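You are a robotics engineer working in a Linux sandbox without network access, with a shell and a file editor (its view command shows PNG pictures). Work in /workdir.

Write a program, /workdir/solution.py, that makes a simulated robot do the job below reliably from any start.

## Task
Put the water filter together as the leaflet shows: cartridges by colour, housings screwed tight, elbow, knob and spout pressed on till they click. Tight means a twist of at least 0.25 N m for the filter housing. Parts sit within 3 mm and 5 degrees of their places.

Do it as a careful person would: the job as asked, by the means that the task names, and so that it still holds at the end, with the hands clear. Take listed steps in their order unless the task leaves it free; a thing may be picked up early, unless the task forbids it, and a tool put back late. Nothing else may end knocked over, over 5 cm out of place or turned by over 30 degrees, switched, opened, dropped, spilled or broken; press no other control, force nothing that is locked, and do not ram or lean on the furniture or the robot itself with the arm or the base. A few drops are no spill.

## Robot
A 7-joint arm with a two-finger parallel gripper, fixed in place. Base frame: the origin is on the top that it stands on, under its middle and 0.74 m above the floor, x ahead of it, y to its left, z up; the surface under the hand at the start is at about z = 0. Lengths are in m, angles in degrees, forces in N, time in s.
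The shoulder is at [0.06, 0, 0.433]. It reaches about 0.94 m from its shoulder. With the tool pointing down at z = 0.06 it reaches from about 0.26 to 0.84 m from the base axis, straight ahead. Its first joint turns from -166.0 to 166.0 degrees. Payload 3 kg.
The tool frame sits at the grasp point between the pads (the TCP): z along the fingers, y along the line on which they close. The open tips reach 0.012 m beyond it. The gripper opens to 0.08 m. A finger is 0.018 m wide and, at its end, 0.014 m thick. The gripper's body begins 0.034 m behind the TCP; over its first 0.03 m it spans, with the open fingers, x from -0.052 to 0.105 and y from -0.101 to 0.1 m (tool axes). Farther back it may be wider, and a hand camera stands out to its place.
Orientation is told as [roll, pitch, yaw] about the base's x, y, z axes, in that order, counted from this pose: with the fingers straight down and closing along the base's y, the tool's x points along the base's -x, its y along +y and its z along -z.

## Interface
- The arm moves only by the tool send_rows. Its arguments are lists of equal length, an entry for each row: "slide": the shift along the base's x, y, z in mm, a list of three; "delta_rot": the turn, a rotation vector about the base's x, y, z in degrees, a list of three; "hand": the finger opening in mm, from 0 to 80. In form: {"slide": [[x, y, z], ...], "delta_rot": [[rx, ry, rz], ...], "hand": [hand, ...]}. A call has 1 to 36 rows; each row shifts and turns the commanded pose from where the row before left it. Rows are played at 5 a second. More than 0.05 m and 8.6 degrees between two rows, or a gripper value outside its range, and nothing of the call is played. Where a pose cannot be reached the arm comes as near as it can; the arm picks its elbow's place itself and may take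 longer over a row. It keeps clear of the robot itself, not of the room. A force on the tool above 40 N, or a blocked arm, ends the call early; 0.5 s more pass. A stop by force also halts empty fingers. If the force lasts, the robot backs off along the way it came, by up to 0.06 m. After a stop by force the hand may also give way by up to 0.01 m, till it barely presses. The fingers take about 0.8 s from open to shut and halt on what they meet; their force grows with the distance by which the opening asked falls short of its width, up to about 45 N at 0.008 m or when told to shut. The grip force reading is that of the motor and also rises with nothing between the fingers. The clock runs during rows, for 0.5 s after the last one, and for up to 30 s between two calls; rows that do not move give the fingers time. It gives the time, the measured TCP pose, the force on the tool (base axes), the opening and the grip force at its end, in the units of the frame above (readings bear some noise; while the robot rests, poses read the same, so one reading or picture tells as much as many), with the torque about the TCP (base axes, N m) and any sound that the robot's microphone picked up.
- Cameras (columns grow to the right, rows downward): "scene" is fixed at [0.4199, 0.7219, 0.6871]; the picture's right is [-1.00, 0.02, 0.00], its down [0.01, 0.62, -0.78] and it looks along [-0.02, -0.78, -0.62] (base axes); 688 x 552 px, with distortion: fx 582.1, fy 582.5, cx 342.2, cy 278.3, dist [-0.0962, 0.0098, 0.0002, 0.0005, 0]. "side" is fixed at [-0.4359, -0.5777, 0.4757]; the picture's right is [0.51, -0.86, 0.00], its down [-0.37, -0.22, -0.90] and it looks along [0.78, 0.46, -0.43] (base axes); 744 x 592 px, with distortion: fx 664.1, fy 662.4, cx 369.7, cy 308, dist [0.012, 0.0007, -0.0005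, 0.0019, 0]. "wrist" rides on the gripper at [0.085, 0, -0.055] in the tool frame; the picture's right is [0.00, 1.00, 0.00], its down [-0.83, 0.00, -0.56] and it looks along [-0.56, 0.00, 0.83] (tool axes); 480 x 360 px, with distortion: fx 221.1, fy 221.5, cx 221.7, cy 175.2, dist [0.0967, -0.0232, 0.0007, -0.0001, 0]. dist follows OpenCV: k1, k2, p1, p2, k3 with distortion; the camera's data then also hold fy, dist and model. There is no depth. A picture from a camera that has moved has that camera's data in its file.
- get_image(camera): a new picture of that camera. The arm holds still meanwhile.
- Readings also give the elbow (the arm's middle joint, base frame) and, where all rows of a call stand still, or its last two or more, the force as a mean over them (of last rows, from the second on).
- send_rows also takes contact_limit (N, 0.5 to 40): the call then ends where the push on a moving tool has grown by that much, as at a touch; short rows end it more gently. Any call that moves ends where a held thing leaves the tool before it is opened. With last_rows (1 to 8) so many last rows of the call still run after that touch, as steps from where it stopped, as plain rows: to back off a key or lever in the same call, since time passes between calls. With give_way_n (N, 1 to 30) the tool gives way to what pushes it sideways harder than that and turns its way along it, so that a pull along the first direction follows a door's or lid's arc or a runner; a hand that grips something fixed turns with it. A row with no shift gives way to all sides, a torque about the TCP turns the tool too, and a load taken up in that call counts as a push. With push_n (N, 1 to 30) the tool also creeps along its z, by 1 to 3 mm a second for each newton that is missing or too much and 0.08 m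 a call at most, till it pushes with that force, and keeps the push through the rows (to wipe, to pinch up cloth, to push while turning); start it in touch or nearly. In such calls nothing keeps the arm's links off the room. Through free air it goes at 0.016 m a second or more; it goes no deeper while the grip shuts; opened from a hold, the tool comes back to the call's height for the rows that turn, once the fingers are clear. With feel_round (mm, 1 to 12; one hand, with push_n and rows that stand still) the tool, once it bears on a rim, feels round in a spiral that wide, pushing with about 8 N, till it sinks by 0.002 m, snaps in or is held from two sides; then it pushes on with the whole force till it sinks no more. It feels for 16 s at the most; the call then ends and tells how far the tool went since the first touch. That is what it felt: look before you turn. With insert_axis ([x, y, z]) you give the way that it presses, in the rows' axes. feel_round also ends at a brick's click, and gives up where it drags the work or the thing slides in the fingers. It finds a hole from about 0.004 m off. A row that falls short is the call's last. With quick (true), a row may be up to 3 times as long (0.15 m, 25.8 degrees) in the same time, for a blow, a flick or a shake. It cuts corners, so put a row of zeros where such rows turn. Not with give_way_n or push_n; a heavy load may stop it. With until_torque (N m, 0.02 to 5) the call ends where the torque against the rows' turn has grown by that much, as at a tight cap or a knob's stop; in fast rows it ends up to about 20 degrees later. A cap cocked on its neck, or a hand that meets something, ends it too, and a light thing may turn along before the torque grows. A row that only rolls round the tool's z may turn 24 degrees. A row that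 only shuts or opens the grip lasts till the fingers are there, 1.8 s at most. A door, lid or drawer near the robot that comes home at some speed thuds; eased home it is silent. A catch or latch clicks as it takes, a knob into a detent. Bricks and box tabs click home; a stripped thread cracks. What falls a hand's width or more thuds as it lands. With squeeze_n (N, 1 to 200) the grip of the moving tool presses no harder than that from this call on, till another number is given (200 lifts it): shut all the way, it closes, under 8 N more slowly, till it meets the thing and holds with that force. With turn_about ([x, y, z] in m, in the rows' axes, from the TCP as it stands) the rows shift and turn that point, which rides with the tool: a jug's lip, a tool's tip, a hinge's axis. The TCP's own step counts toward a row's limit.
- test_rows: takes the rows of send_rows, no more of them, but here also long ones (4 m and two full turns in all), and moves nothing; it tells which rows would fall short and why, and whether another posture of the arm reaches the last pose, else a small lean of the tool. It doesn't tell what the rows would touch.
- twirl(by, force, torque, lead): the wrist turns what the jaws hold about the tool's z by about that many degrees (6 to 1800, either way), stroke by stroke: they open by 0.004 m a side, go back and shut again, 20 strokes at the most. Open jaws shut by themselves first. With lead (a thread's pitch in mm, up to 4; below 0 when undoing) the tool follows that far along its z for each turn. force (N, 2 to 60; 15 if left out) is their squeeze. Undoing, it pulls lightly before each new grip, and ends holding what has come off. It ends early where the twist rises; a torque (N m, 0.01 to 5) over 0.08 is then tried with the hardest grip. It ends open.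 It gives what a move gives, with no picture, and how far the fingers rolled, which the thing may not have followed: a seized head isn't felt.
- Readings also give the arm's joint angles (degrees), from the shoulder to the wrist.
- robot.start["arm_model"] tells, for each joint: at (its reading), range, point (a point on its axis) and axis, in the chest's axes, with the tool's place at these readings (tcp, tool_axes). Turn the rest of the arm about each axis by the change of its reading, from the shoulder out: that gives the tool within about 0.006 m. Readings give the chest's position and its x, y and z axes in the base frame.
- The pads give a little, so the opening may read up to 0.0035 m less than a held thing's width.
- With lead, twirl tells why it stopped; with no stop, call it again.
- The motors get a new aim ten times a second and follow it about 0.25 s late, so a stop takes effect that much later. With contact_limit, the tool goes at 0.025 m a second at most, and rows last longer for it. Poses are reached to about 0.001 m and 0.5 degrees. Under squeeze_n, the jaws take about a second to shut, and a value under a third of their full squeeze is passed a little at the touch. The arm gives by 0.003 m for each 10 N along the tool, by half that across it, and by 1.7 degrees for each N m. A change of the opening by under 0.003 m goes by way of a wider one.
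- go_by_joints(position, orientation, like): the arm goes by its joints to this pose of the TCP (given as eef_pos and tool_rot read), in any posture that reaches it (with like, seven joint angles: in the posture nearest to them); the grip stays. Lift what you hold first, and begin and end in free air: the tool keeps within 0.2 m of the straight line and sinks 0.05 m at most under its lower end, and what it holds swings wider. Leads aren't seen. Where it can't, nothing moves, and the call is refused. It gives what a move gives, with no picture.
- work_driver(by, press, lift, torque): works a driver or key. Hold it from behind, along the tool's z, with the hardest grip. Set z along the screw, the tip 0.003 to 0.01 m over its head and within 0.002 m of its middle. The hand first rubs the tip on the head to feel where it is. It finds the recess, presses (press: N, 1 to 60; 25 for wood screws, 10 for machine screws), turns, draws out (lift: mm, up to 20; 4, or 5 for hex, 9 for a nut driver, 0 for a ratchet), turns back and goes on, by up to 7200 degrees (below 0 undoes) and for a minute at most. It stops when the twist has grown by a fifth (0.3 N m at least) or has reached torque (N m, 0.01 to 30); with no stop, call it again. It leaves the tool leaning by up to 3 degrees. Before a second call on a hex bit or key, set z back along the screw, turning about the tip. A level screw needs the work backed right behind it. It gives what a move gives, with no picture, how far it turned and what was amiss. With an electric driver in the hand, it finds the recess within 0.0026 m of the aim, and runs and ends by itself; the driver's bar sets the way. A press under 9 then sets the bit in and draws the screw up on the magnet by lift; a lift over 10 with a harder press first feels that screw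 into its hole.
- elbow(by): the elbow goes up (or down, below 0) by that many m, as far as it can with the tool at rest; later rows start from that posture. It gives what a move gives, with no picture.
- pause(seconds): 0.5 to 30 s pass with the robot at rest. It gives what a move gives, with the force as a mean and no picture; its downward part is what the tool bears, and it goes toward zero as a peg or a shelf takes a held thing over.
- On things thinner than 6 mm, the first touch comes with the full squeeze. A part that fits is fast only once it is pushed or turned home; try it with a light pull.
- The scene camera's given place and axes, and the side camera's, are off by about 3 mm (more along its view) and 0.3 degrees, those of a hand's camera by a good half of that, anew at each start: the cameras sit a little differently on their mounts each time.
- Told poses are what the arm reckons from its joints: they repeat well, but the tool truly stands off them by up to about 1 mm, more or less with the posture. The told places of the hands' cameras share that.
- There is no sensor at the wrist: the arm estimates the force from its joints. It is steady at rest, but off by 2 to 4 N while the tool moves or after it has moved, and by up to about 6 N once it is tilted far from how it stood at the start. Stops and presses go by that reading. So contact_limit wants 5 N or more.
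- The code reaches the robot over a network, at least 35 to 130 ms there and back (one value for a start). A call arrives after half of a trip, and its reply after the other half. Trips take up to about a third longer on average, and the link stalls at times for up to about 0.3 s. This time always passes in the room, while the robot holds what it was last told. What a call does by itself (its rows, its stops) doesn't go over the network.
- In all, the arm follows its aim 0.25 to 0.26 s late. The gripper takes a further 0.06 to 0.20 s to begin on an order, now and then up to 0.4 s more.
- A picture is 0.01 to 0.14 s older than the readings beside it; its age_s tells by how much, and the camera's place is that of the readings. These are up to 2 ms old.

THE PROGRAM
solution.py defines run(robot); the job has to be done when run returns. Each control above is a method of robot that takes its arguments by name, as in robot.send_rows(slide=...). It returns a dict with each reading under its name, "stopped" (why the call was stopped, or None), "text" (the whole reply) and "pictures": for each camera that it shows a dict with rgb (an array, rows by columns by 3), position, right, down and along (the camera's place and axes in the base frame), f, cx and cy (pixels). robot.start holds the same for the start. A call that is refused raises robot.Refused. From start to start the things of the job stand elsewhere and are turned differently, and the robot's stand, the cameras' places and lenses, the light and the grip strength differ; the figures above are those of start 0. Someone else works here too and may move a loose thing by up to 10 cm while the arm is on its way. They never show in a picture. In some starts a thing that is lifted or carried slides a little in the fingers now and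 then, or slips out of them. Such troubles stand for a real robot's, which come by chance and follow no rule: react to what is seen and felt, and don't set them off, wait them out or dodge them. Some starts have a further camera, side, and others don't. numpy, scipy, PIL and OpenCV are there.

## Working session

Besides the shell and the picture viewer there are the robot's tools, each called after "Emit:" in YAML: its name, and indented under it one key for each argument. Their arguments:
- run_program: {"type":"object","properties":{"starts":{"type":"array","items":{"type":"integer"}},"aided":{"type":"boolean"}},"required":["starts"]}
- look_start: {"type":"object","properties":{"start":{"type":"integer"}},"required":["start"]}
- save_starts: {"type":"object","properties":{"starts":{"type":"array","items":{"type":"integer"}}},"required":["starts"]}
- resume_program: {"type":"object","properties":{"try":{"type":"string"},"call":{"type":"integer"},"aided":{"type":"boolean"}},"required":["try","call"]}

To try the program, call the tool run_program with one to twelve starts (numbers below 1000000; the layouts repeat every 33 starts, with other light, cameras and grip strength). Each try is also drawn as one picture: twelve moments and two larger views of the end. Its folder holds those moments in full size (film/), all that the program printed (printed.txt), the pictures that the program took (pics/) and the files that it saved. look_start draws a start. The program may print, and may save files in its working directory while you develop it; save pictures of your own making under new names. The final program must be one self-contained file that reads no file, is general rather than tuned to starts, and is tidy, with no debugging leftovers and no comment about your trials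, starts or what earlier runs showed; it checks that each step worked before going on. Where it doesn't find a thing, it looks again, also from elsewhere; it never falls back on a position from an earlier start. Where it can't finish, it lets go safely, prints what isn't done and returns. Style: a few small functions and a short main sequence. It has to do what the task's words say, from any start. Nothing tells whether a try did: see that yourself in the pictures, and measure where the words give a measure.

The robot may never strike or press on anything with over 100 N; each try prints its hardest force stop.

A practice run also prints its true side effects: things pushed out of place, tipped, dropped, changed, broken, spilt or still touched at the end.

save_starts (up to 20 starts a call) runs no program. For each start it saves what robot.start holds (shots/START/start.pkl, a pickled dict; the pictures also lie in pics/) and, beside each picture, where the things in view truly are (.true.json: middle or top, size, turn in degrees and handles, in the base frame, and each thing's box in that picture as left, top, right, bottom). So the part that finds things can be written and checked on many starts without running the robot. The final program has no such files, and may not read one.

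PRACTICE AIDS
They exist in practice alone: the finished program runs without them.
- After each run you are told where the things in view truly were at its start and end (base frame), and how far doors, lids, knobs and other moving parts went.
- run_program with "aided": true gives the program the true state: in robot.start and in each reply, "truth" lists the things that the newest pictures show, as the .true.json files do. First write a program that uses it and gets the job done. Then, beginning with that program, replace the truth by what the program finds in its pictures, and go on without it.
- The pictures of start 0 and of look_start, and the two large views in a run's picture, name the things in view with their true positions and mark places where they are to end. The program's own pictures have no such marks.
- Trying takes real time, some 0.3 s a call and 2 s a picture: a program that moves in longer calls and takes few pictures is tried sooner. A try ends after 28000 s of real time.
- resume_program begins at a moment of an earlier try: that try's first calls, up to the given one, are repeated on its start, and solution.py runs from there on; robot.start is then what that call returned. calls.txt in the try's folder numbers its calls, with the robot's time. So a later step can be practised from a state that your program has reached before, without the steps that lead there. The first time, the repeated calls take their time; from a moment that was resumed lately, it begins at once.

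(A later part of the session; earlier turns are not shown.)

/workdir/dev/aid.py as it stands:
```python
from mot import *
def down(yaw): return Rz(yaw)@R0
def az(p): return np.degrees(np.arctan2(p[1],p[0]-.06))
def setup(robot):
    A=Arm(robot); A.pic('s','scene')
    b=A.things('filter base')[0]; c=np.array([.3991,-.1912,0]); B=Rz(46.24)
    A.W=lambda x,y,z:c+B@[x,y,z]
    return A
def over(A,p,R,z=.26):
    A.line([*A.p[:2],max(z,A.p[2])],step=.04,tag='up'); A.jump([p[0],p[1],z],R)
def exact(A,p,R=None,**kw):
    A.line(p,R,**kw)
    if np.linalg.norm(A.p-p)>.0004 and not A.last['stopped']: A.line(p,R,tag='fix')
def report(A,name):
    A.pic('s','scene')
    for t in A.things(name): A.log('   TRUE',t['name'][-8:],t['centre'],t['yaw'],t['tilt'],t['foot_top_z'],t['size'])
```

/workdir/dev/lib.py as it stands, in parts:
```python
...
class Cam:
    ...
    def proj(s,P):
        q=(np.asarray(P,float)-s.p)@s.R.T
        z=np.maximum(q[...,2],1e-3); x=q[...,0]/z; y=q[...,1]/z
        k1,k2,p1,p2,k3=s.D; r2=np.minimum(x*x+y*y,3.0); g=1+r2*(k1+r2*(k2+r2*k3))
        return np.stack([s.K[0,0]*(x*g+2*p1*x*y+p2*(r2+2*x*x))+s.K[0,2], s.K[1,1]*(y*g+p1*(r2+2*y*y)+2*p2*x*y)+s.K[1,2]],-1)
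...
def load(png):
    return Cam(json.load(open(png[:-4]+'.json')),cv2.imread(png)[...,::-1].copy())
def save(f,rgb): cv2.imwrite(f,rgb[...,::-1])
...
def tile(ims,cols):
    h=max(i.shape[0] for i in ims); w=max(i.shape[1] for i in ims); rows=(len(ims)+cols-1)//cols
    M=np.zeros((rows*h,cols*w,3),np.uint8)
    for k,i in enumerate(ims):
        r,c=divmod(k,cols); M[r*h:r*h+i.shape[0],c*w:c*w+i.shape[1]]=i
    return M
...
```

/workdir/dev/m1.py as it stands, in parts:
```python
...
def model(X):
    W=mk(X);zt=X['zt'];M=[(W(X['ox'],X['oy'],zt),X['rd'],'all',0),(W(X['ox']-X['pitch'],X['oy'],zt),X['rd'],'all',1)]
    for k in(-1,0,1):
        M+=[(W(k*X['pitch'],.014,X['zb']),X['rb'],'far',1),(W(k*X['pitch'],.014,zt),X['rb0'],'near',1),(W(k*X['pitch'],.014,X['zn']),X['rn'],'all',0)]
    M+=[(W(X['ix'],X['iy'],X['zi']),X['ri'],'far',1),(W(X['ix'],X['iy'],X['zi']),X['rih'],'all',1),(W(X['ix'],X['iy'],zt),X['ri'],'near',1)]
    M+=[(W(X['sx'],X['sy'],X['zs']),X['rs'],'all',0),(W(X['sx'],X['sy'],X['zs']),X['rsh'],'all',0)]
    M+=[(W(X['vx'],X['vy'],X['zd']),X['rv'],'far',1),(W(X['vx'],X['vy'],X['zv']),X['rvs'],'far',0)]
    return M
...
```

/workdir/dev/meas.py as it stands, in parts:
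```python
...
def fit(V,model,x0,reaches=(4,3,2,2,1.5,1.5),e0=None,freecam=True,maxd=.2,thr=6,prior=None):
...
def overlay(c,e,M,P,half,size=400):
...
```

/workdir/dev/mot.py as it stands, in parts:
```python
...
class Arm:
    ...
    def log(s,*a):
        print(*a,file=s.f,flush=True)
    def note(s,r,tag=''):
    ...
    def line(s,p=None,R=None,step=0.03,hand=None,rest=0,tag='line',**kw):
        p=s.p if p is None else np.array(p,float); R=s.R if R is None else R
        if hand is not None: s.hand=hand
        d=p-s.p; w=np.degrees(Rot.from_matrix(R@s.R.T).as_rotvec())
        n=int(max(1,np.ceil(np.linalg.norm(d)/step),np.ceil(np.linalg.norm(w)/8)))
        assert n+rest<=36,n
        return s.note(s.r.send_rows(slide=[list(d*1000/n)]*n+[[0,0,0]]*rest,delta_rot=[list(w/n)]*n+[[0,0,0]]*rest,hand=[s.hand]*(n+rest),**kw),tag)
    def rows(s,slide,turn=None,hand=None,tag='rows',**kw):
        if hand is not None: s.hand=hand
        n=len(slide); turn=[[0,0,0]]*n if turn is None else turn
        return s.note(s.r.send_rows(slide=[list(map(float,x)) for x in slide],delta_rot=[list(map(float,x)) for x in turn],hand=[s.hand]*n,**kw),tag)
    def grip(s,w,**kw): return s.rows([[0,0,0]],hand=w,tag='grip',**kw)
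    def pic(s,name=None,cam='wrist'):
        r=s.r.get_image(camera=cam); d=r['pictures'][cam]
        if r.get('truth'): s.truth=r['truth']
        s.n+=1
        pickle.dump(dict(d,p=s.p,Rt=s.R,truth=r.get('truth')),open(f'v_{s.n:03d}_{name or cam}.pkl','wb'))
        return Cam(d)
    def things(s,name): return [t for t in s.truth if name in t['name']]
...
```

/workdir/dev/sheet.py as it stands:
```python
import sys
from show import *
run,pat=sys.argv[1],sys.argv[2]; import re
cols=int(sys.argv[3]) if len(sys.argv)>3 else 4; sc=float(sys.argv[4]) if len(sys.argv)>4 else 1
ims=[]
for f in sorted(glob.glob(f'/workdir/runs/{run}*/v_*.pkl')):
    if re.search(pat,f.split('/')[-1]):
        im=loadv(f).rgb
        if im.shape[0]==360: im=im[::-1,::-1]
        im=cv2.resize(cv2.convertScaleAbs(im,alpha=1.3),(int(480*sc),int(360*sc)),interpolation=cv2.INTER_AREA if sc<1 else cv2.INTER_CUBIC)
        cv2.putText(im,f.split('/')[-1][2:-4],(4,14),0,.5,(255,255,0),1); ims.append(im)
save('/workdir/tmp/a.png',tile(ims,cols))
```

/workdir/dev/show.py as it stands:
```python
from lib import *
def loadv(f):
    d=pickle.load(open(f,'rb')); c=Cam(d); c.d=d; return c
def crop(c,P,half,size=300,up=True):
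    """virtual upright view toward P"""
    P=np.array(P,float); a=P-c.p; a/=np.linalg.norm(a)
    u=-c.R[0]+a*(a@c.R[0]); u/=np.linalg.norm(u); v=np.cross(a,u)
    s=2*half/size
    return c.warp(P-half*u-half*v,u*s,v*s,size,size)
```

View /workdir/tmp/a.png

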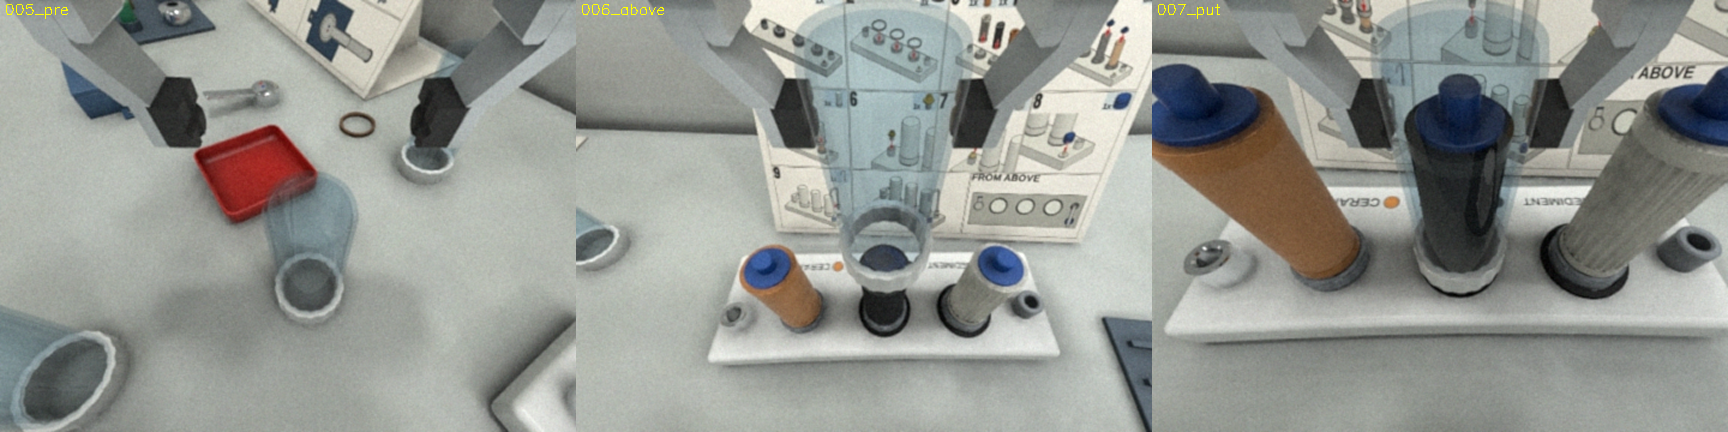

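```bash
cd /workdir; cat > solution.py <<'E'
import sys; sys.path.insert(0,'/workdir/dev')
from aid import *
def run(robot):
    A=setup(robot); W=A.W
    A.rows([[0,0,0]]*2,hand=60); A.line(A.p+[0,0,.008])
    for i in range(5):
        r=A.note(robot.twirl(by=360,force=30,torque=0.4,lead=3),'twirl'); A.log(r['text'].split('\n')[-3:], [k for k in r])
        A.pic('s','scene'); A.log([t for t in A.things('filter housing')][1],A.things('base'))
        if 'twist' in r['text']: break
    A.pic('tight')
E
```

```text
(no output)
```

Emit:
resume_program:
  try: "008_start1"
  call: 154
  aided: true

```text
start 1: the program ran to its end; ended at 307 s after 12 calls; force stops 0; side effects: none; picture: runs/009_start1/film.png
truly, at the start (base frame, m): filter base middle [0.4, -0.191, 0.032], turned 46.0 degrees; housing seal middle [0.037, -0.222, 0.018], turned -138.0 degrees; white sediment cartridge middle [0.608, -0.033, 0.048], turned 156.0 degrees; cartridge stopper middle [0.247, -0.393, 0.012], turned -5.0 degrees; housing seal middle [0.097, -0.289, 0.018], turned -138.0 degrees; black carbon cartridge middle [0.633, 0.058, 0.048], turned -162.0 degrees; cartridge stopper middle [0.246, -0.573, 0.012], turned 1.0 degrees; housing seal middle [0.156, -0.357, 0.018], turned -138.0 degrees; orange ceramic cartridge middle [0.376, 0.097, 0.048], turned -55.0 degrees; cartridge stopper middle [0.017, -0.558, 0.012], turned -143.0 degrees; inlet screen middle [0.27, -0.12, 0.014], turned -92.0 degrees; filter housing middle [0.429, 0.255, 0.065], turned -166.0 degrees; filter housing middle [0.528, 0.112, 0.065], turned -107.0 degrees; filter housing middle [0.711, 0.015, 0.065], turned 128.0 degrees; inlet elbow middle [-0.044, -0.472, 0.018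], turned 50.0 degrees; swan neck spout middle [0.099, -0.428, 0.102], turned 131.0 degrees
truly, at the end (base frame, m): filter base middle [0.399, -0.191, 0.032], turned 46.0 degrees; housing seal middle [0.037, -0.222, 0.018], turned -138.0 degrees; white sediment cartridge middle [0.329, -0.244, 0.096], turned 116.0 degrees; cartridge stopper middle [0.329, -0.244, 0.146], turned 15.0 degrees; housing seal middle [0.389, -0.182, 0.034], turned -44.0 degrees; black carbon cartridge middle [0.389, -0.181, 0.096], turned 148.0 degrees; cartridge stopper middle [0.389, -0.181, 0.146], turned 29.0 degrees; housing seal middle [0.33, -0.243, 0.034], turned -40.0 degrees; orange ceramic cartridge middle [0.449, -0.119, 0.096], turned -117.0 degrees; cartridge stopper middle [0.449, -0.119, 0.146], turned -93.0 degrees; inlet screen middle [0.27, -0.12, 0.014], turned -92.0 degrees; filter housing middle [0.429, 0.255, 0.065], turned -166.0 degrees; filter housing middle [0.389, -0.182, 0.101], turned -171.0 degrees; filter housing middle [0.711, 0.015, 0.065], turned 128.0 degrees; inlet elbow middle [-0.044, -0.472, 0.018], turned 50.0 degrees; swan neck spout middle [0.099, -0.428, 0.102], turned 131.0 degrees
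```

```bash
cd /workdir; cat runs/009_start1/log.txt | cut -c1-700
```

```text
 206.2 p 389.1 -181.7 148.9 r -0.2 0.0 -44.3 F 1.2 -1.0 -1.2 Tz 0.04 w 51.4 27.0 taken
rows 207.7 p 389.1 -181.7 148.9 r -0.2 0.0 -44.3 F 1.6 -0.2 -1.3 Tz 0.0 w 60.4 0.2
line 208.4 p 388.6 -181.4 156.6 r -0.2 0.0 -44.3 F 1.5 0.7 -2.4 Tz -0.02 w 60.4 0.0
twirl 237.0 p 389.0 -181.8 153.4 r -0.7 -0.1 -44.6 F 0.8 -0.7 0.1 Tz -0.03 w 65.3 0.0 fingers rolled: 360.0 strokes: 4
['stops so far: 1, the hardest at 40 N', 'fingers rolled: 360.0', 'strokes: 4'] ['stopped', 'text', 'clock', 'eef_pos', 'tool_rot', 'contact_force', 'mean force', 'ft_torque', 'gripper_width', 'finger_force', 'joint angles', 'elbow', 'chest position', 'chest axes', 'stops so far', 'fingers rolled', 'strokes', 'truth', 'pictures']
{'name': 'filter housing', 'centre': [0.389, -0.182, 0.106], 'size': [0.058, 0.058, 0.129], 'yaw': -166.0, 'tilt': 0, 'foot_top_z': [0.042, 0.171]} [{'name': 'filter base', 'centre': [0.399, -0.191, 0.032], 'size': [0.35, 0.116, 0.064], 'yaw': 46.0, 'tilt': 0, 'foot_top_z': [0.0, 0.064]}]
twirl 266.1 p 389.1 -181.7 151.2 r -0.6 0.1 -45.3 F 0.0 -0.4 -1.1 Tz -0.17 w 65.1 0.0 fingers rolled: 360.0 strokes: 4
['stops so far: 1, the hardest at 40 N', 'fingers rolled: 360.0', 'strokes: 4'] ['stopped', 'text', 'clock', 'eef_pos', 'tool_rot', 'contact_force', 'mean force', 'ft_torque', 'gripper_width', 'finger_force', 'joint angles', 'elbow', 'chest position', 'chest axes', 'stops so far', 'fingers rolled', 'strokes', 'truth', 'pictures']
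{'name': 'filter housing', 'centre': [0.389, -0.182, 0.103], 'size': [0.058, 0.058, 0.129], 'yaw': -168.0, 'tilt': 0, 'foot_top_z': [0.039, 0.168]} [{'name': 'filter base', 'centre': [0.399, -0.191, 0.032], 'size': [0.35, 0.116, 0.064], 'yaw': 46.0, 'tilt': 0, 'foot_top_z': [0.0, 0.064]}]
twirl 295.5 p 389.8 -182.2 149.0 r 0.0 0.0 -45.1 F 0.3 0.1 -0.5 Tz 0.1 w 65.0 0.0 fingers rolled: 360.0 strokes: 4
['stops so far: 1, the hardest at 40 N', 'fingers rolled: 360.0', 'strokes: 4'] ['stopped', 'text', 'clock', 'eef_pos', 'tool_rot', 'contact_force', 'mean force', 'ft_torque', 'gripper_width', 'finger_force', 'joint angles', 'elbow', 'chest position', 'chest axes', 'stops so far', 'fingers rolled', 'strokes', 'truth', 'pictures']
{'name': 'filter housing', 'centre': [0.389, -0.182, 0.101], 'size': [0.058, 0.058, 0.129], 'yaw': -169.0, 'tilt': 0, 'foot_top_z': [0.036, 0.165]} [{'name': 'filter base', 'centre': [0.399, -0.191, 0.032], 'size': [0.35, 0.116, 0.064], 'yaw': 46.0, 'tilt': 0, 'foot_top_z': [0.0, 0.064]}]
twirl 307.1 p 389.5 -182.0 149.0 r -0.1 0.1 -46.2 F 1.2 -0.4 -1.4 Tz -0.22 w 65.0 0.0 fingers rolled: 1.0 strokes: 2 stopped: the twist at the wrist rose to the torque asked for
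['fingers rolled: 1.0', 'strokes: 2', 'stopped: the twist at the wrist rose to the torque asked for'] ['stopped', 'text', 'clock', 'eef_pos', 'tool_rot', 'contact_force', 'mean force', 'ft_torque', 'gripper_width', 'finger_force', 'joint angles', 'elbow', 'chest position', 'chest axes', 'stops so far', 'fingers rolled', 'strokes', 'truth', 'pictures']
{'name': 'filter housing', 'centre': [0.389, -0.182, 0.101], 'size': [0.058, 0.058, 0.129], 'yaw': -171.0, 'tilt': 0, 'foot_top_z': [0.036, 0.165]} [{'name': 'filter base', 'centre': [0.399, -0.191, 0.032], 'size': [0.35, 0.116, 0.064], 'yaw': 46.0, 'tilt': 0, 'foot_top_z': [0.0, 0.064]}]
```

```bash
cd /workdir/dev; cat > m4.py <<'E'
from meas import *
e,X=pickle.load(open('m1.pkl','rb'))
L=lambda n,r='004':[loadv(f) for f in sorted(glob.glob(f'/workdir/runs/{r}_start1/v_*{n}*.pkl'))]
ims=[]
P=lambda X,z:np.array([X['x'],X['y'],z])
def go(V,model,x0,half,reaches=(4,3,2,2,1.5)):
    _,X=fit(V,model,x0,reaches,e0=e,freecam=False,maxd=.4,thr=4)
    for c in V[:2]: ims.append(overlay(c,e,model(X),P(X,.018),half,300))
    return X
go(L('screen'),lambda X:[(P(X,.028),X['rt'],'far',0),(P(X,.028),X['rh'],'all',1),(P(X,X['zf']),X['rf'],'near',0)],dict(x=.27,y=-.12,rt=.006,rh=.003,zf=.016,rf=.011),.022)
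go(L('stopper'),lambda X:[(P(X,.024),X['rt'],'all',0),(P(X,X['zf']),X['rf'],'near',1),(P(X,X['zg']),X['rf'],'far',1)],dict(x=.247,y=-.393,rt=.007,zf=.011,zg=.013,rf=.016),.025)
def elb(X):
    Rm=Rz(np.degrees(X['yaw']))@Rot.from_euler('x',-90,degrees=True).as_matrix(); u=Rm[:,2]
    return [(P(X,.036),X['r'],'far',0),(P(X,0),X['r0'],'near',0),(P(X,X['zn'])+u*X['l'],X['rn'],'far',0,Rm),(P(X,X['zn'])+u*X['l0'],X['rn'],'near',0,Rm)]
go(L('elbow'),elb,dict(x=-.037,y=-.478,r=.015,r0=.015,yaw=np.radians(50),zn=.029,l=.034,l0=.031,rn=.0072),.035)
V=L('mat')+L('spout','006')+[loadv('/workdir/runs/007_start1/v_003_held.pkl')]
def blob(c,guess):
    im=c.rgb.astype(float); m=((im[...,2]-im[...,0])/(im.sum(2)+20)>.2).astype(np.uint8); n,l,s,ce=cv2.connectedComponentsWithStats(m)
    return ce[1:][np.argmin(np.linalg.norm(ce[1:]-c.proj(guess),axis=1))]
g=tri(V,[blob(c,[.03,-.44,.02]) for c in V]); print(g)
go(V[::-1],lambda X:[(P(X,X['z']),X['r'],'far',0),(P(X,.008),X['r0'],'near',0)],dict(x=g[0],y=g[1],z=.028,r=.015,r0=.015),.03)
save('/workdir/tmp/a.png',tile(ims,4))
E
python3 m4.py
```

```text
n 164 med 0.1705940246945834 cam [-0.31  0.43 -0.66] [-0.19 -0.08  0.06]
{'x': 268.46, 'y': -119.99, 'rt': 6.32, 'rh': 2.88, 'zf': 17.87, 'rf': 10.67}
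n 135 med 0.2506966686140304 cam [-0.31  0.43 -0.66] [-0.19 -0.08  0.06]
{'x': 245.93, 'y': -393.04, 'rt': 7.13, 'zf': 10.74, 'zg': 12.75, 'rf': 15.74}
n 173 med 0.2339794795097534 cam [-0.31  0.43 -0.66] [-0.19 -0.08  0.06]
{'x': -37.41, 'y': -477.83, 'r': 13.57, 'r0': 16.05, 'yaw': 863.83, 'zn': 27.24, 'l': 33.45, 'l0': 30.02, 'rn': 7.71}
[ 0.03352259 -0.42544224  0.01600026]
n 182 med 0.1718106731372268 cam [-0.31  0.43 -0.66] [-0.19 -0.08  0.06]
{'x': 32.79, 'y': -425.58, 'z': 27.32, 'r': 12.66, 'r0': 12.94}
```

View /workdir/tmp/a.png

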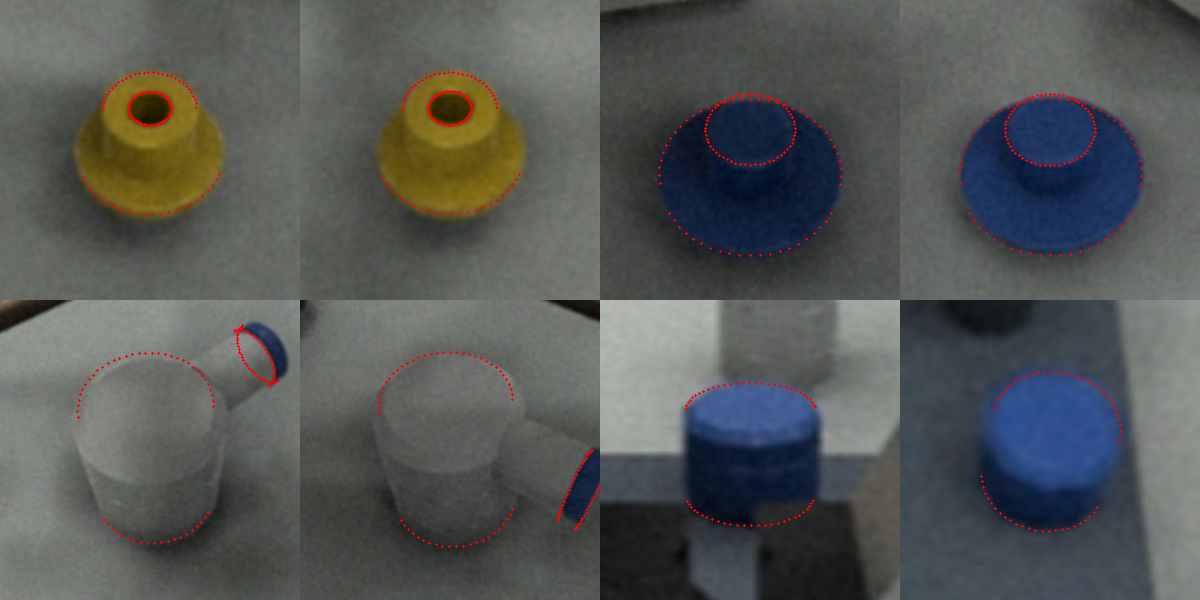

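```bash
cd /workdir; tail -1 runs/009_start1/calls.txt; cat >> dev/aid.py <<'E'
def ori(yaw,tilt=0): return Rz(yaw)@Rot.from_euler('y',tilt,degrees=True).as_matrix()@R0
def creep(A,n,step,tag='creep',lim=25):
    F0=A.F.copy()
    for i in range(n):
        A.rows([[0,0,-step]],tag=tag)
        if A.F[2]-F0[2]>lim or A.last['stopped']: break
E
cat > solution.py <<'E'
import sys; sys.path.insert(0,'/workdir/dev')
from aid import *
def run(robot):
    A=setup(robot); W=A.W; Z=np.array([0,0,1.])
    s=np.array([.2688,-.120,0]); R=ori(-30,-28); A.line(A.p+.1*Z); A.hand=30
    R=ori(120,-28)
    over(A,s,R,.27); exact(A,s+.06*Z,R); A.pic('pre'); exact(A,s+.0345*Z,R); A.grip(0,squeeze_n=20); A.line(s+.07*Z,R); A.pic('held'); report(A,'screen')
    t=W(-.15,.012,0); R=ori(46.2,-28); over(A,t,R,.27); exact(A,t+.092*Z,R,step=.01,contact_limit=8); A.pic('above'); report(A,'screen')
    A.line(t+.073*Z,R,step=.001,contact_limit=6); creep(A,5,1,lim=4); A.pic('put'); A.rows([[0,0,0]]*2,hand=25); A.line(t+.12*Z,R); report(A,'screen')
    u=Rz(49.5)@[0,1,0]; s=np.array([-.0374,-.4778,0])+.009*u; R=ori(49.5,-28); A.hand=70
    over(A,s,R,.27); exact(A,s+.07*Z,R); A.pic('pre'); exact(A,s+.03*Z,R); A.grip(0,squeeze_n=200); A.line(s+.07*Z,R); A.pic('held'); report(A,'elbow')
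    t=W(-.15,.021,0); R=ori(46.2,-28); over(A,t,R,.27); exact(A,t+.1*Z,R,step=.01,contact_limit=8); A.pic('above'); report(A,'elbow')
    A.line(t+.07*Z,R,step=.001,contact_limit=6); creep(A,22,1,lim=33); A.pic('put'); report(A,'elbow'); A.rows([[0,0,0]]*2,hand=65); A.line(t+.13*Z,R); report(A,'elbow')
    s=np.array([.0328,-.4256,0]); R=ori(-48,0); R=ori(-10,0); A.hand=45
    over(A,s,R,.3); R=ori(-138+180,0)
    R=ori(-48+180,-10)
    over(A,s,R,.3); exact(A,s+.07*Z,R,step=.01,contact_limit=8); A.pic('pre')
E
```

```text
166 307.2 s get_image
```

```bash
cd /workdir; python3 - <<'E'
s=open('solution.py').read()
s=s[:s.index("    s=np.array([.0328")]+'''    s=np.array([.0328,-.4256,0]); R=ori(-36,-25); A.hand=45
    over(A,s+[-.04,.03,0],R,.3); exact(A,s+.07*Z+[-.016,.012,0],R,step=.01,contact_limit=8); A.pic('pre'); exact(A,s+.027*Z,R); A.grip(0); A.line(s+.07*Z+[-.016,.012,0],R); A.pic('held'); A.line(s+.27*Z+[-.05,.04,0],R)
    t=W(.15,-.034,0); R=ori(-100,-25); over(A,t,R,.27); exact(A,t+.075*Z,R,step=.01,contact_limit=8); A.pic('above')
    A.line(t+.064*Z,R,step=.001,contact_limit=6); creep(A,16,1,lim=33); A.pic('put'); A.rows([[0,0,0]]*2,hand=45); A.line(t+.1*Z,R); A.pic('after')
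    u=Rz(131.5)@[0,1,0]; s=np.array([.099,-.428,0])+.033*u; R=ori(41.5,3); A.hand=40
    over(A,s,R,.3); exact(A,s+.22*Z,R); A.pic('pre'); exact(A,s+.161*Z,R); A.grip(0); A.line(s+.21*Z,R,step=.005); A.pic('held'); report(A,'spout')
    t=W(.15,.02,0); R=ori(46.2-90,0); over(A,t,R,.3); exact(A,t+.21*Z,R,step=.01,contact_limit=8); A.pic('above'); report(A,'spout')
    A.line(t+.195*Z,R,step=.001,contact_limit=6); creep(A,30,1,lim=33); A.pic('put'); report(A,'spout'); A.rows([[0,0,0]]*2,hand=45); A.line(t+.26*Z,R); A.pic('after'); report(A,'spout')
'''
open('solution.py','w').write(s)
E
```

```text
(no output)
```

Emit:
resume_program:
  try: "009_start1"
  call: 166
  aided: true

```text
start 1: the program crashed; ended at 404 s after 73 calls; force stops 3, the hardest at 44 N; side effects: filter knob is still touched; picture: runs/010_start1/film.png
truly, at the start (base frame, m): filter base middle [0.4, -0.191, 0.032], turned 46.0 degrees; housing seal middle [0.037, -0.222, 0.018], turned -138.0 degrees; white sediment cartridge middle [0.608, -0.033, 0.048], turned 156.0 degrees; cartridge stopper middle [0.247, -0.393, 0.012], turned -5.0 degrees; housing seal middle [0.097, -0.289, 0.018], turned -138.0 degrees; black carbon cartridge middle [0.633, 0.058, 0.048], turned -162.0 degrees; cartridge stopper middle [0.246, -0.573, 0.012], turned 1.0 degrees; housing seal middle [0.156, -0.357, 0.018], turned -138.0 degrees; orange ceramic cartridge middle [0.376, 0.097, 0.048], turned -55.0 degrees; cartridge stopper middle [0.017, -0.558, 0.012], turned -143.0 degrees; inlet screen middle [0.27, -0.12, 0.014], turned -92.0 degrees; filter housing middle [0.429, 0.255, 0.065], turned -166.0 degrees; filter housing middle [0.528, 0.112, 0.065], turned -107.0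 degrees; filter housing middle [0.711, 0.015, 0.065], turned 128.0 degrees; inlet elbow middle [-0.044, -0.472, 0.018], turned 50.0 degrees; swan neck spout middle [0.099, -0.428, 0.102], turned 131.0 degrees
truly, at the end (base frame, m): filter base middle [0.399, -0.191, 0.032], turned 46.0 degrees; housing seal middle [0.037, -0.222, 0.018], turned -138.0 degrees; white sediment cartridge middle [0.33, -0.244, 0.096], turned 116.0 degrees; cartridge stopper middle [0.33, -0.244, 0.146], turned 15.0 degrees; housing seal middle [0.389, -0.182, 0.034], turned -44.0 degrees; black carbon cartridge middle [0.389, -0.181, 0.096], turned 148.0 degrees; cartridge stopper middle [0.389, -0.181, 0.146], turned 29.0 degrees; housing seal middle [0.33, -0.243, 0.034], turned -40.0 degrees; orange ceramic cartridge middle [0.449, -0.119, 0.096], turned -117.0 degrees; cartridge stopper middle [0.449, -0.12, 0.146], turned -93.0 degrees; inlet screen middle [0.27, -0.12, 0.014], turned -92.0 degrees; filter housing middle [0.429, 0.255, 0.065], turned -166.0 degrees; filter housing middle [0.389, -0.182, 0.101], turned -171.0 degrees; filter housing middle [0.711, 0.015, 0.065], turned 128.0 degrees; inlet elbow middle [0.28, -0.285, 0.062], turned 46.0 degrees; swan neck spout middle [0.099, -0.428, 0.102], turned 131.0 degrees
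Traceback (most recent call last):
  File "solution.py", line 16, in run
    t=W(.15,-.034,0); R=ori(-100,-25); over(A,t,R,.27); exact(A,t+.075*Z,R,step=.01,contact_limit=8); A.pic('above')
                                       ~~~~^^^^^^^^^^^
  File "/workdir/dev/aid.py", line 10, in over
    A.line([*A.p[:2],max(z,A.p[2])],step=.04,tag='up'); A.jump([p[0],p[1],z],R)
                                                        ~~~~~~^^^^^^^^^^^^^^^^^
  File "/workdir/dev/mot.py", line 18, in jump
    return s.note(s.r.go_by_joints(position=[float(x) for x in p],orientation=[float(x) for x in rpy(R)],like=[float(x) for x in q]),'jump')
                  ~~~~~~~~~~~~~~~~^^^^^^^^^^^^^^^^^^^^^^^^^^^^^^^^^^^^^^^^^^^^^^^^^^^^^^^^^^^^^^^^^^^^^^^^^^^^^^^^^^^^^^^^^^^^^^^^^^
Refused: it found no way there; nothing moved
```

```bash
cd /workdir; cat runs/010_start1/log.txt | grep -v -E "^(up|jump|fix)" | sed -E 's/^creep [0-9.]+ p [-0-9.]+ [-0-9.]+ ([0-9.]+) r [-0-9. ]+F ([-0-9. ]+) Tz [-0-9.]+ w [0-9.]+ [0-9.]+/c \1 F \2/' | cut -c1-170; cd dev; python3 sheet.py 010 'held|above|put' 4 0.95
```

```text
 307.2 p 389.1 -181.9 149.0 r -0.1 0.1 -46.2 F 1.3 -0.4 -1.3 Tz -0.21 w 65.0 0.0 taken
line 308.6 p 389.2 -182.4 248.6 r -0.1 0.0 -46.2 F 1.5 -0.6 -1.3 Tz 0.15 w 80.0 0.0
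line 316.9 p 269.0 -121.1 139.4 r 0.1 -27.5 120.0 F 0.5 2.2 1.6 Tz 0.1 w 29.5 0.0 stopped in row 7: F passed its limit at 43 N (the readings are from after the stop); 
line 317.8 p 269.9 -122.1 130.3 r 0.3 -23.1 119.7 F 0.3 0.0 0.4 Tz 0.17 w 29.5 0.1 stopped in row 2: F passed its limit at 44 N (the readings are from after the stop); 
grip 319.7 p 270.2 -122.4 135.1 r 0.2 -24.8 119.7 F 0.3 0.6 -1.3 Tz 0.24 w 0.0 21.6
line 320.8 p 270.8 -122.5 127.9 r 0.3 -21.7 119.4 F 1.8 -1.7 -1.1 Tz 0.0 w 5.8 0.1 stopped in row 2: F passed its limit at 40 N (the readings are from after the stop); 
   TRUE t screen [0.27, -0.12, 0.014] -92.0 0 [0.0, 0.028] [0.022, 0.022, 0.028]
line 331.5 p 286.8 -291.2 92.0 r -0.1 -27.8 46.4 F 0.8 -1.2 -0.2 Tz 0.38 w 0.0 0.1
   TRUE t screen [0.27, -0.12, 0.014] -92.0 0 [0.0, 0.028] [0.022, 0.022, 0.028]
line 336.1 p 286.5 -291.7 72.0 r -0.1 -27.8 46.4 F 0.1 -0.9 1.0 Tz 0.19 w 0.0 0.1
c 71.0 F 0.3 -0.9 0.9
c 69.4 F 0.2 -0.2 0.4
c 69.0 F 0.1 -0.6 1.7
c 69.0 F 0.2 0.1 3.6
c 68.9 F -0.3 1.1 7.2
rows 341.4 p 286.5 -291.5 68.9 r 0.0 -27.8 46.4 F 0.4 -0.4 0.1 Tz 0.22 w 25.0 0.0
line 342.3 p 286.7 -290.8 117.7 r 0.1 -28.1 45.7 F -0.3 -1.0 -1.2 Tz 0.12 w 25.0 0.1
   TRUE t screen [0.27, -0.12, 0.014] -92.0 0 [0.0, 0.028] [0.022, 0.022, 0.028]
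line 348.4 p -44.4 -472.5 70.1 r 0.0 -28.1 49.6 F 0.7 -0.7 0.4 Tz 0.25 w 69.8 0.1
line 350.9 p -43.9 -472.7 29.9 r 0.0 -28.2 49.1 F 0.6 -2.0 -0.8 Tz 0.19 w 69.8 0.1
grip 353.1 p -43.8 -471.3 29.7 r 0.0 -28.1 49.6 F 0.5 -1.8 -0.6 Tz 0.29 w 49.3 27.1
line 354.0 p -44.0 -471.2 70.7 r 0.0 -27.9 49.6 F 0.5 -1.4 -1.7 Tz 0.13 w 49.3 27.4
   TRUE et elbow [-0.044, -0.472, 0.059] 50.0 0 [0.041, 0.077] [0.032, 0.05, 0.036]
line 365.2 p 280.2 -285.1 99.5 r -0.3 -28.2 46.3 F -0.7 -1.0 -0.7 Tz 0.16 w 49.3 27.6
   TRUE et elbow [0.28, -0.285, 0.089] 47.0 0 [0.071, 0.107] [0.032, 0.05, 0.036]
line 372.2 p 280.1 -285.0 74.9 r 0.0 -28.0 46.2 F -2.0 -1.2 -0.7 Tz 0.28 w 49.3 27.1 heard: snap stopped in row 28: F changed by as much as was asked; the commanded pose 
c 74.9 F -1.2 -1.4 0.9
c 74.9 F -1.4 -0.4 4.1
c 74.9 F -1.7 0.2 7.4
c 74.9 F -1.8 1.4 11.2
c 74.9 F -2.1 2.4 14.4
c 74.9 F -2.1 3.5 18.1
c 74.9 F -2.4 4.1 21.3
c 74.8 F -2.6 5.2 24.9
c 74.8 F -2.9 6.1 28.5
c 74.8 F -2.9 7.0 31.6
c 74.6 F -3.2 7.5 34.7
   TRUE et elbow [0.28, -0.285, 0.063] 47.0 0 [0.045, 0.081] [0.032, 0.05, 0.036]
rows 382.1 p 280.1 -284.9 74.0 r -0.2 -28.2 46.2 F -1.0 -1.1 0.5 Tz 0.37 w 65.4 0.1 heard: pop
line 383.0 p 279.9 -284.9 121.1 r 0.2 -27.9 46.0 F -0.7 -1.2 -1.3 Tz 0.15 w 65.4 0.1
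   TRUE et elbow [0.28, -0.285, 0.062] 46.0 0 [0.044, 0.08] [0.032, 0.05, 0.036]
line 396.5 p 16.8 -412.6 69.5 r 0.0 -24.9 -36.0 F -0.1 0.8 1.0 Tz -0.05 w 45.4 0.1
line 398.2 p 32.6 -425.9 27.2 r 0.1 -25.3 -35.6 F -0.1 -0.2 0.1 Tz 0.05 w 45.4 0.1
grip 399.9 p 32.6 -425.6 27.2 r 0.0 -24.9 -36.1 F -0.2 -0.4 0.5 Tz 0.1 w 27.1 28.0
line 400.8 p 16.6 -413.5 70.4 r -0.1 -24.9 -36.1 F -0.5 -0.2 -1.5 Tz 0.01 w 27.1 27.1
line 402.8 p -17.0 -384.6 269.3 r 0.0 -24.8 -36.1 F 0.6 -1.0 -0.9 Tz 0.1 w 27.1 27.4
```

View /workdir/tmp/a.png

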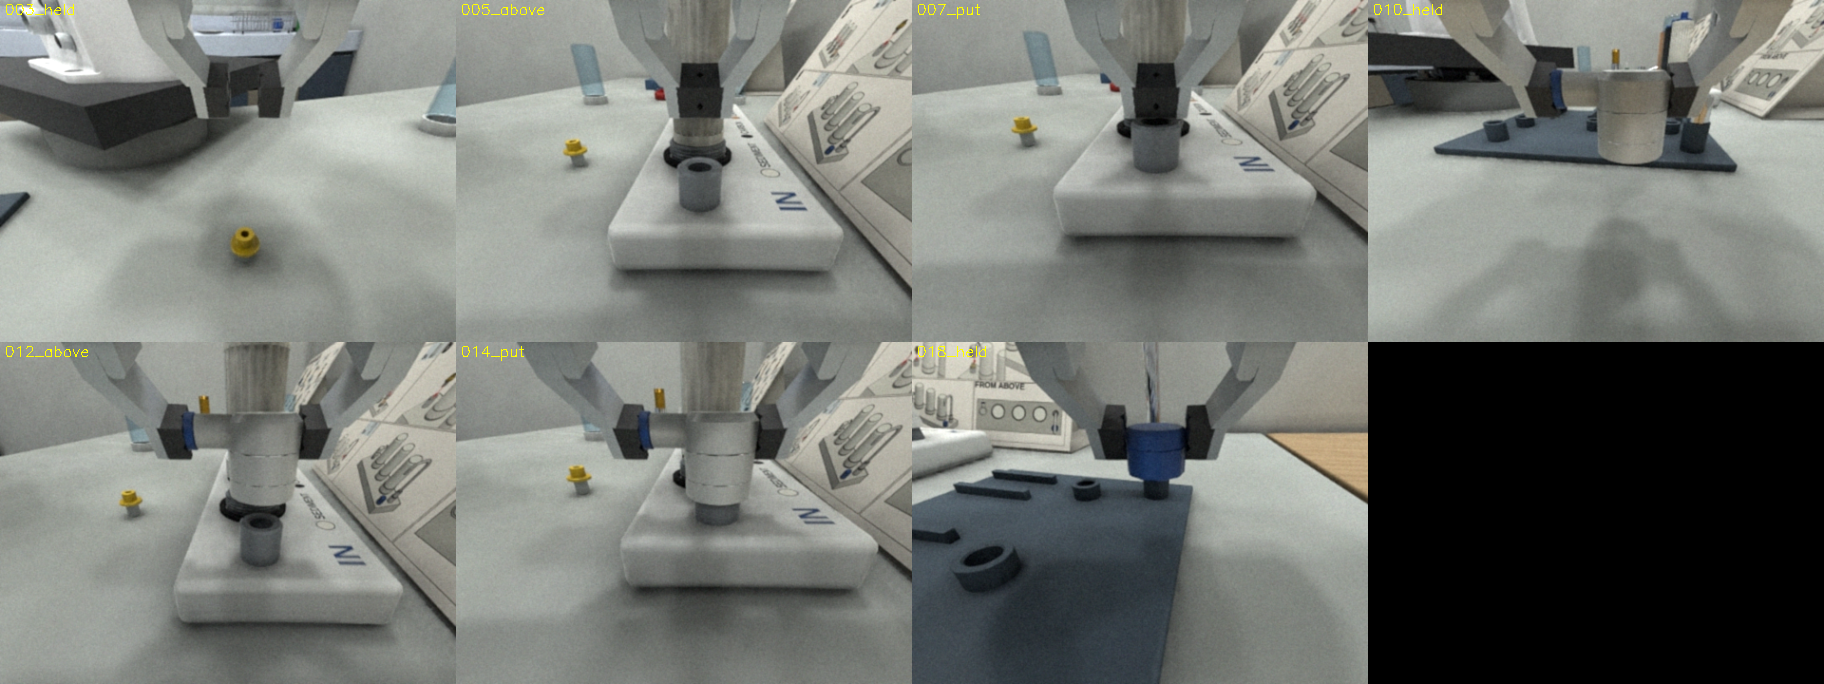

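```bash
cd /workdir; cat >> dev/aid.py <<'E'
def variant():
    import os
    for i in range(100):
        try: os.close(os.open(f'/tmp/variant_{i}',os.O_CREAT|os.O_EXCL)); return i
        except FileExistsError: pass
E
rm -f /tmp/variant_*; cat > solution.py <<'E'
import sys,time; sys.path.insert(0,'/workdir/dev')
from aid import *
def run(robot):
    A=setup(robot); W=A.W; Z=np.array([0,0,1.]); v=variant(); A.log('variant',v,time.ctime()); off=v*.001*np.array([1.,0,0])
    def insert(t,R,z0,z1,name,lim=12,w=60):
        over(A,t+off,R,.27); exact(A,t+off+z0*Z,R)
        A.line(t+off+z1*Z,R,step=.001,contact_limit=lim,tag='INS '+name)
        for k in range(2):
            if 'heard' in A.last['text'] or A.p[2]<z1+.003: break
            A.line(A.p-.006*Z,R,step=.0005,contact_limit=lim+10,tag='  more')
        A.rows([[0,0,0]]*2,hand=w,tag='open'); A.line(A.p+.04*Z,tag='leave'); 
    s=np.array([.2688,-.120,0]); R=ori(-30,-28); A.hand=30
    over(A,s,R,.27); exact(A,s+.0345*Z,R); A.grip(0,squeeze_n=20); A.line(s+.07*Z,R); A.pic('held')
    insert(W(-.15,.012,0),ori(46.2,-28),.092,.068,'screen',8,25)
    u=Rz(49.5)@[0,1,0]; s=np.array([-.0374,-.4778,0])+.009*u; R=ori(49.5,-28); A.hand=70
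    over(A,s,R,.27); exact(A,s+.03*Z,R); A.grip(0,squeeze_n=200)
    insert(W(-.15,.021,0),ori(46.2,-28),.1,.07,'elbow',w=65)
    s=np.array([.0328,-.4256,0]); R=ori(-36,-25); A.hand=45
    over(A,s+[-.04,.03,0],R,.3); exact(A,s+.07*Z+[-.016,.012,0],R); exact(A,s+.027*Z,R); A.grip(0); A.line(s+.07*Z+[-.016,.012,0],R); A.line(s+.27*Z+[-.05,.04,0],R)
    insert(W(.15,-.034,0),ori(-30,-25),.072,.048,'knob',w=45); A.pic('knob')
    u=Rz(131.5)@[0,1,0]; s=np.array([.099,-.428,0])+.033*u+[-.001,0,0]; R=ori(41.5,3); A.hand=40
    over(A,s,R,.3); exact(A,s+.161*Z,R); A.grip(0); A.line(s+.21*Z,R,step=.005); A.pic('held'); report(A,'spout')
    insert(W(.15,.02,0),ori(46.2-90,0),.205,.171,'spout',w=45); A.line(A.p+.05*Z); A.pic('spout')
    s=A.things('white')[0]['centre']; R=down(az(s)); A.hand=75
    over(A,s,R); exact(A,[s[0]-.0005,s[1],.08],R); A.grip(0,squeeze_n=25); A.line(A.p+.2*Z);A.line(W(0,.014,.3)+[-.03,.1,0])
    insert(W(0,.014,0),down(-44),.150,.126,'cart',8)
    s=A.things('stopper')[0]['centre']; R=down(az(s)); A.hand=50
    over(A,s,R); exact(A,[s[0]-.001,s[1],.028],R); A.grip(0,squeeze_n=20)
    insert(W(0,.014,0),down(-44),.178,.16,'stopper',8,40)
    report(A,''); A.log(time.ctime())
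E
```

```text
(no output)
```

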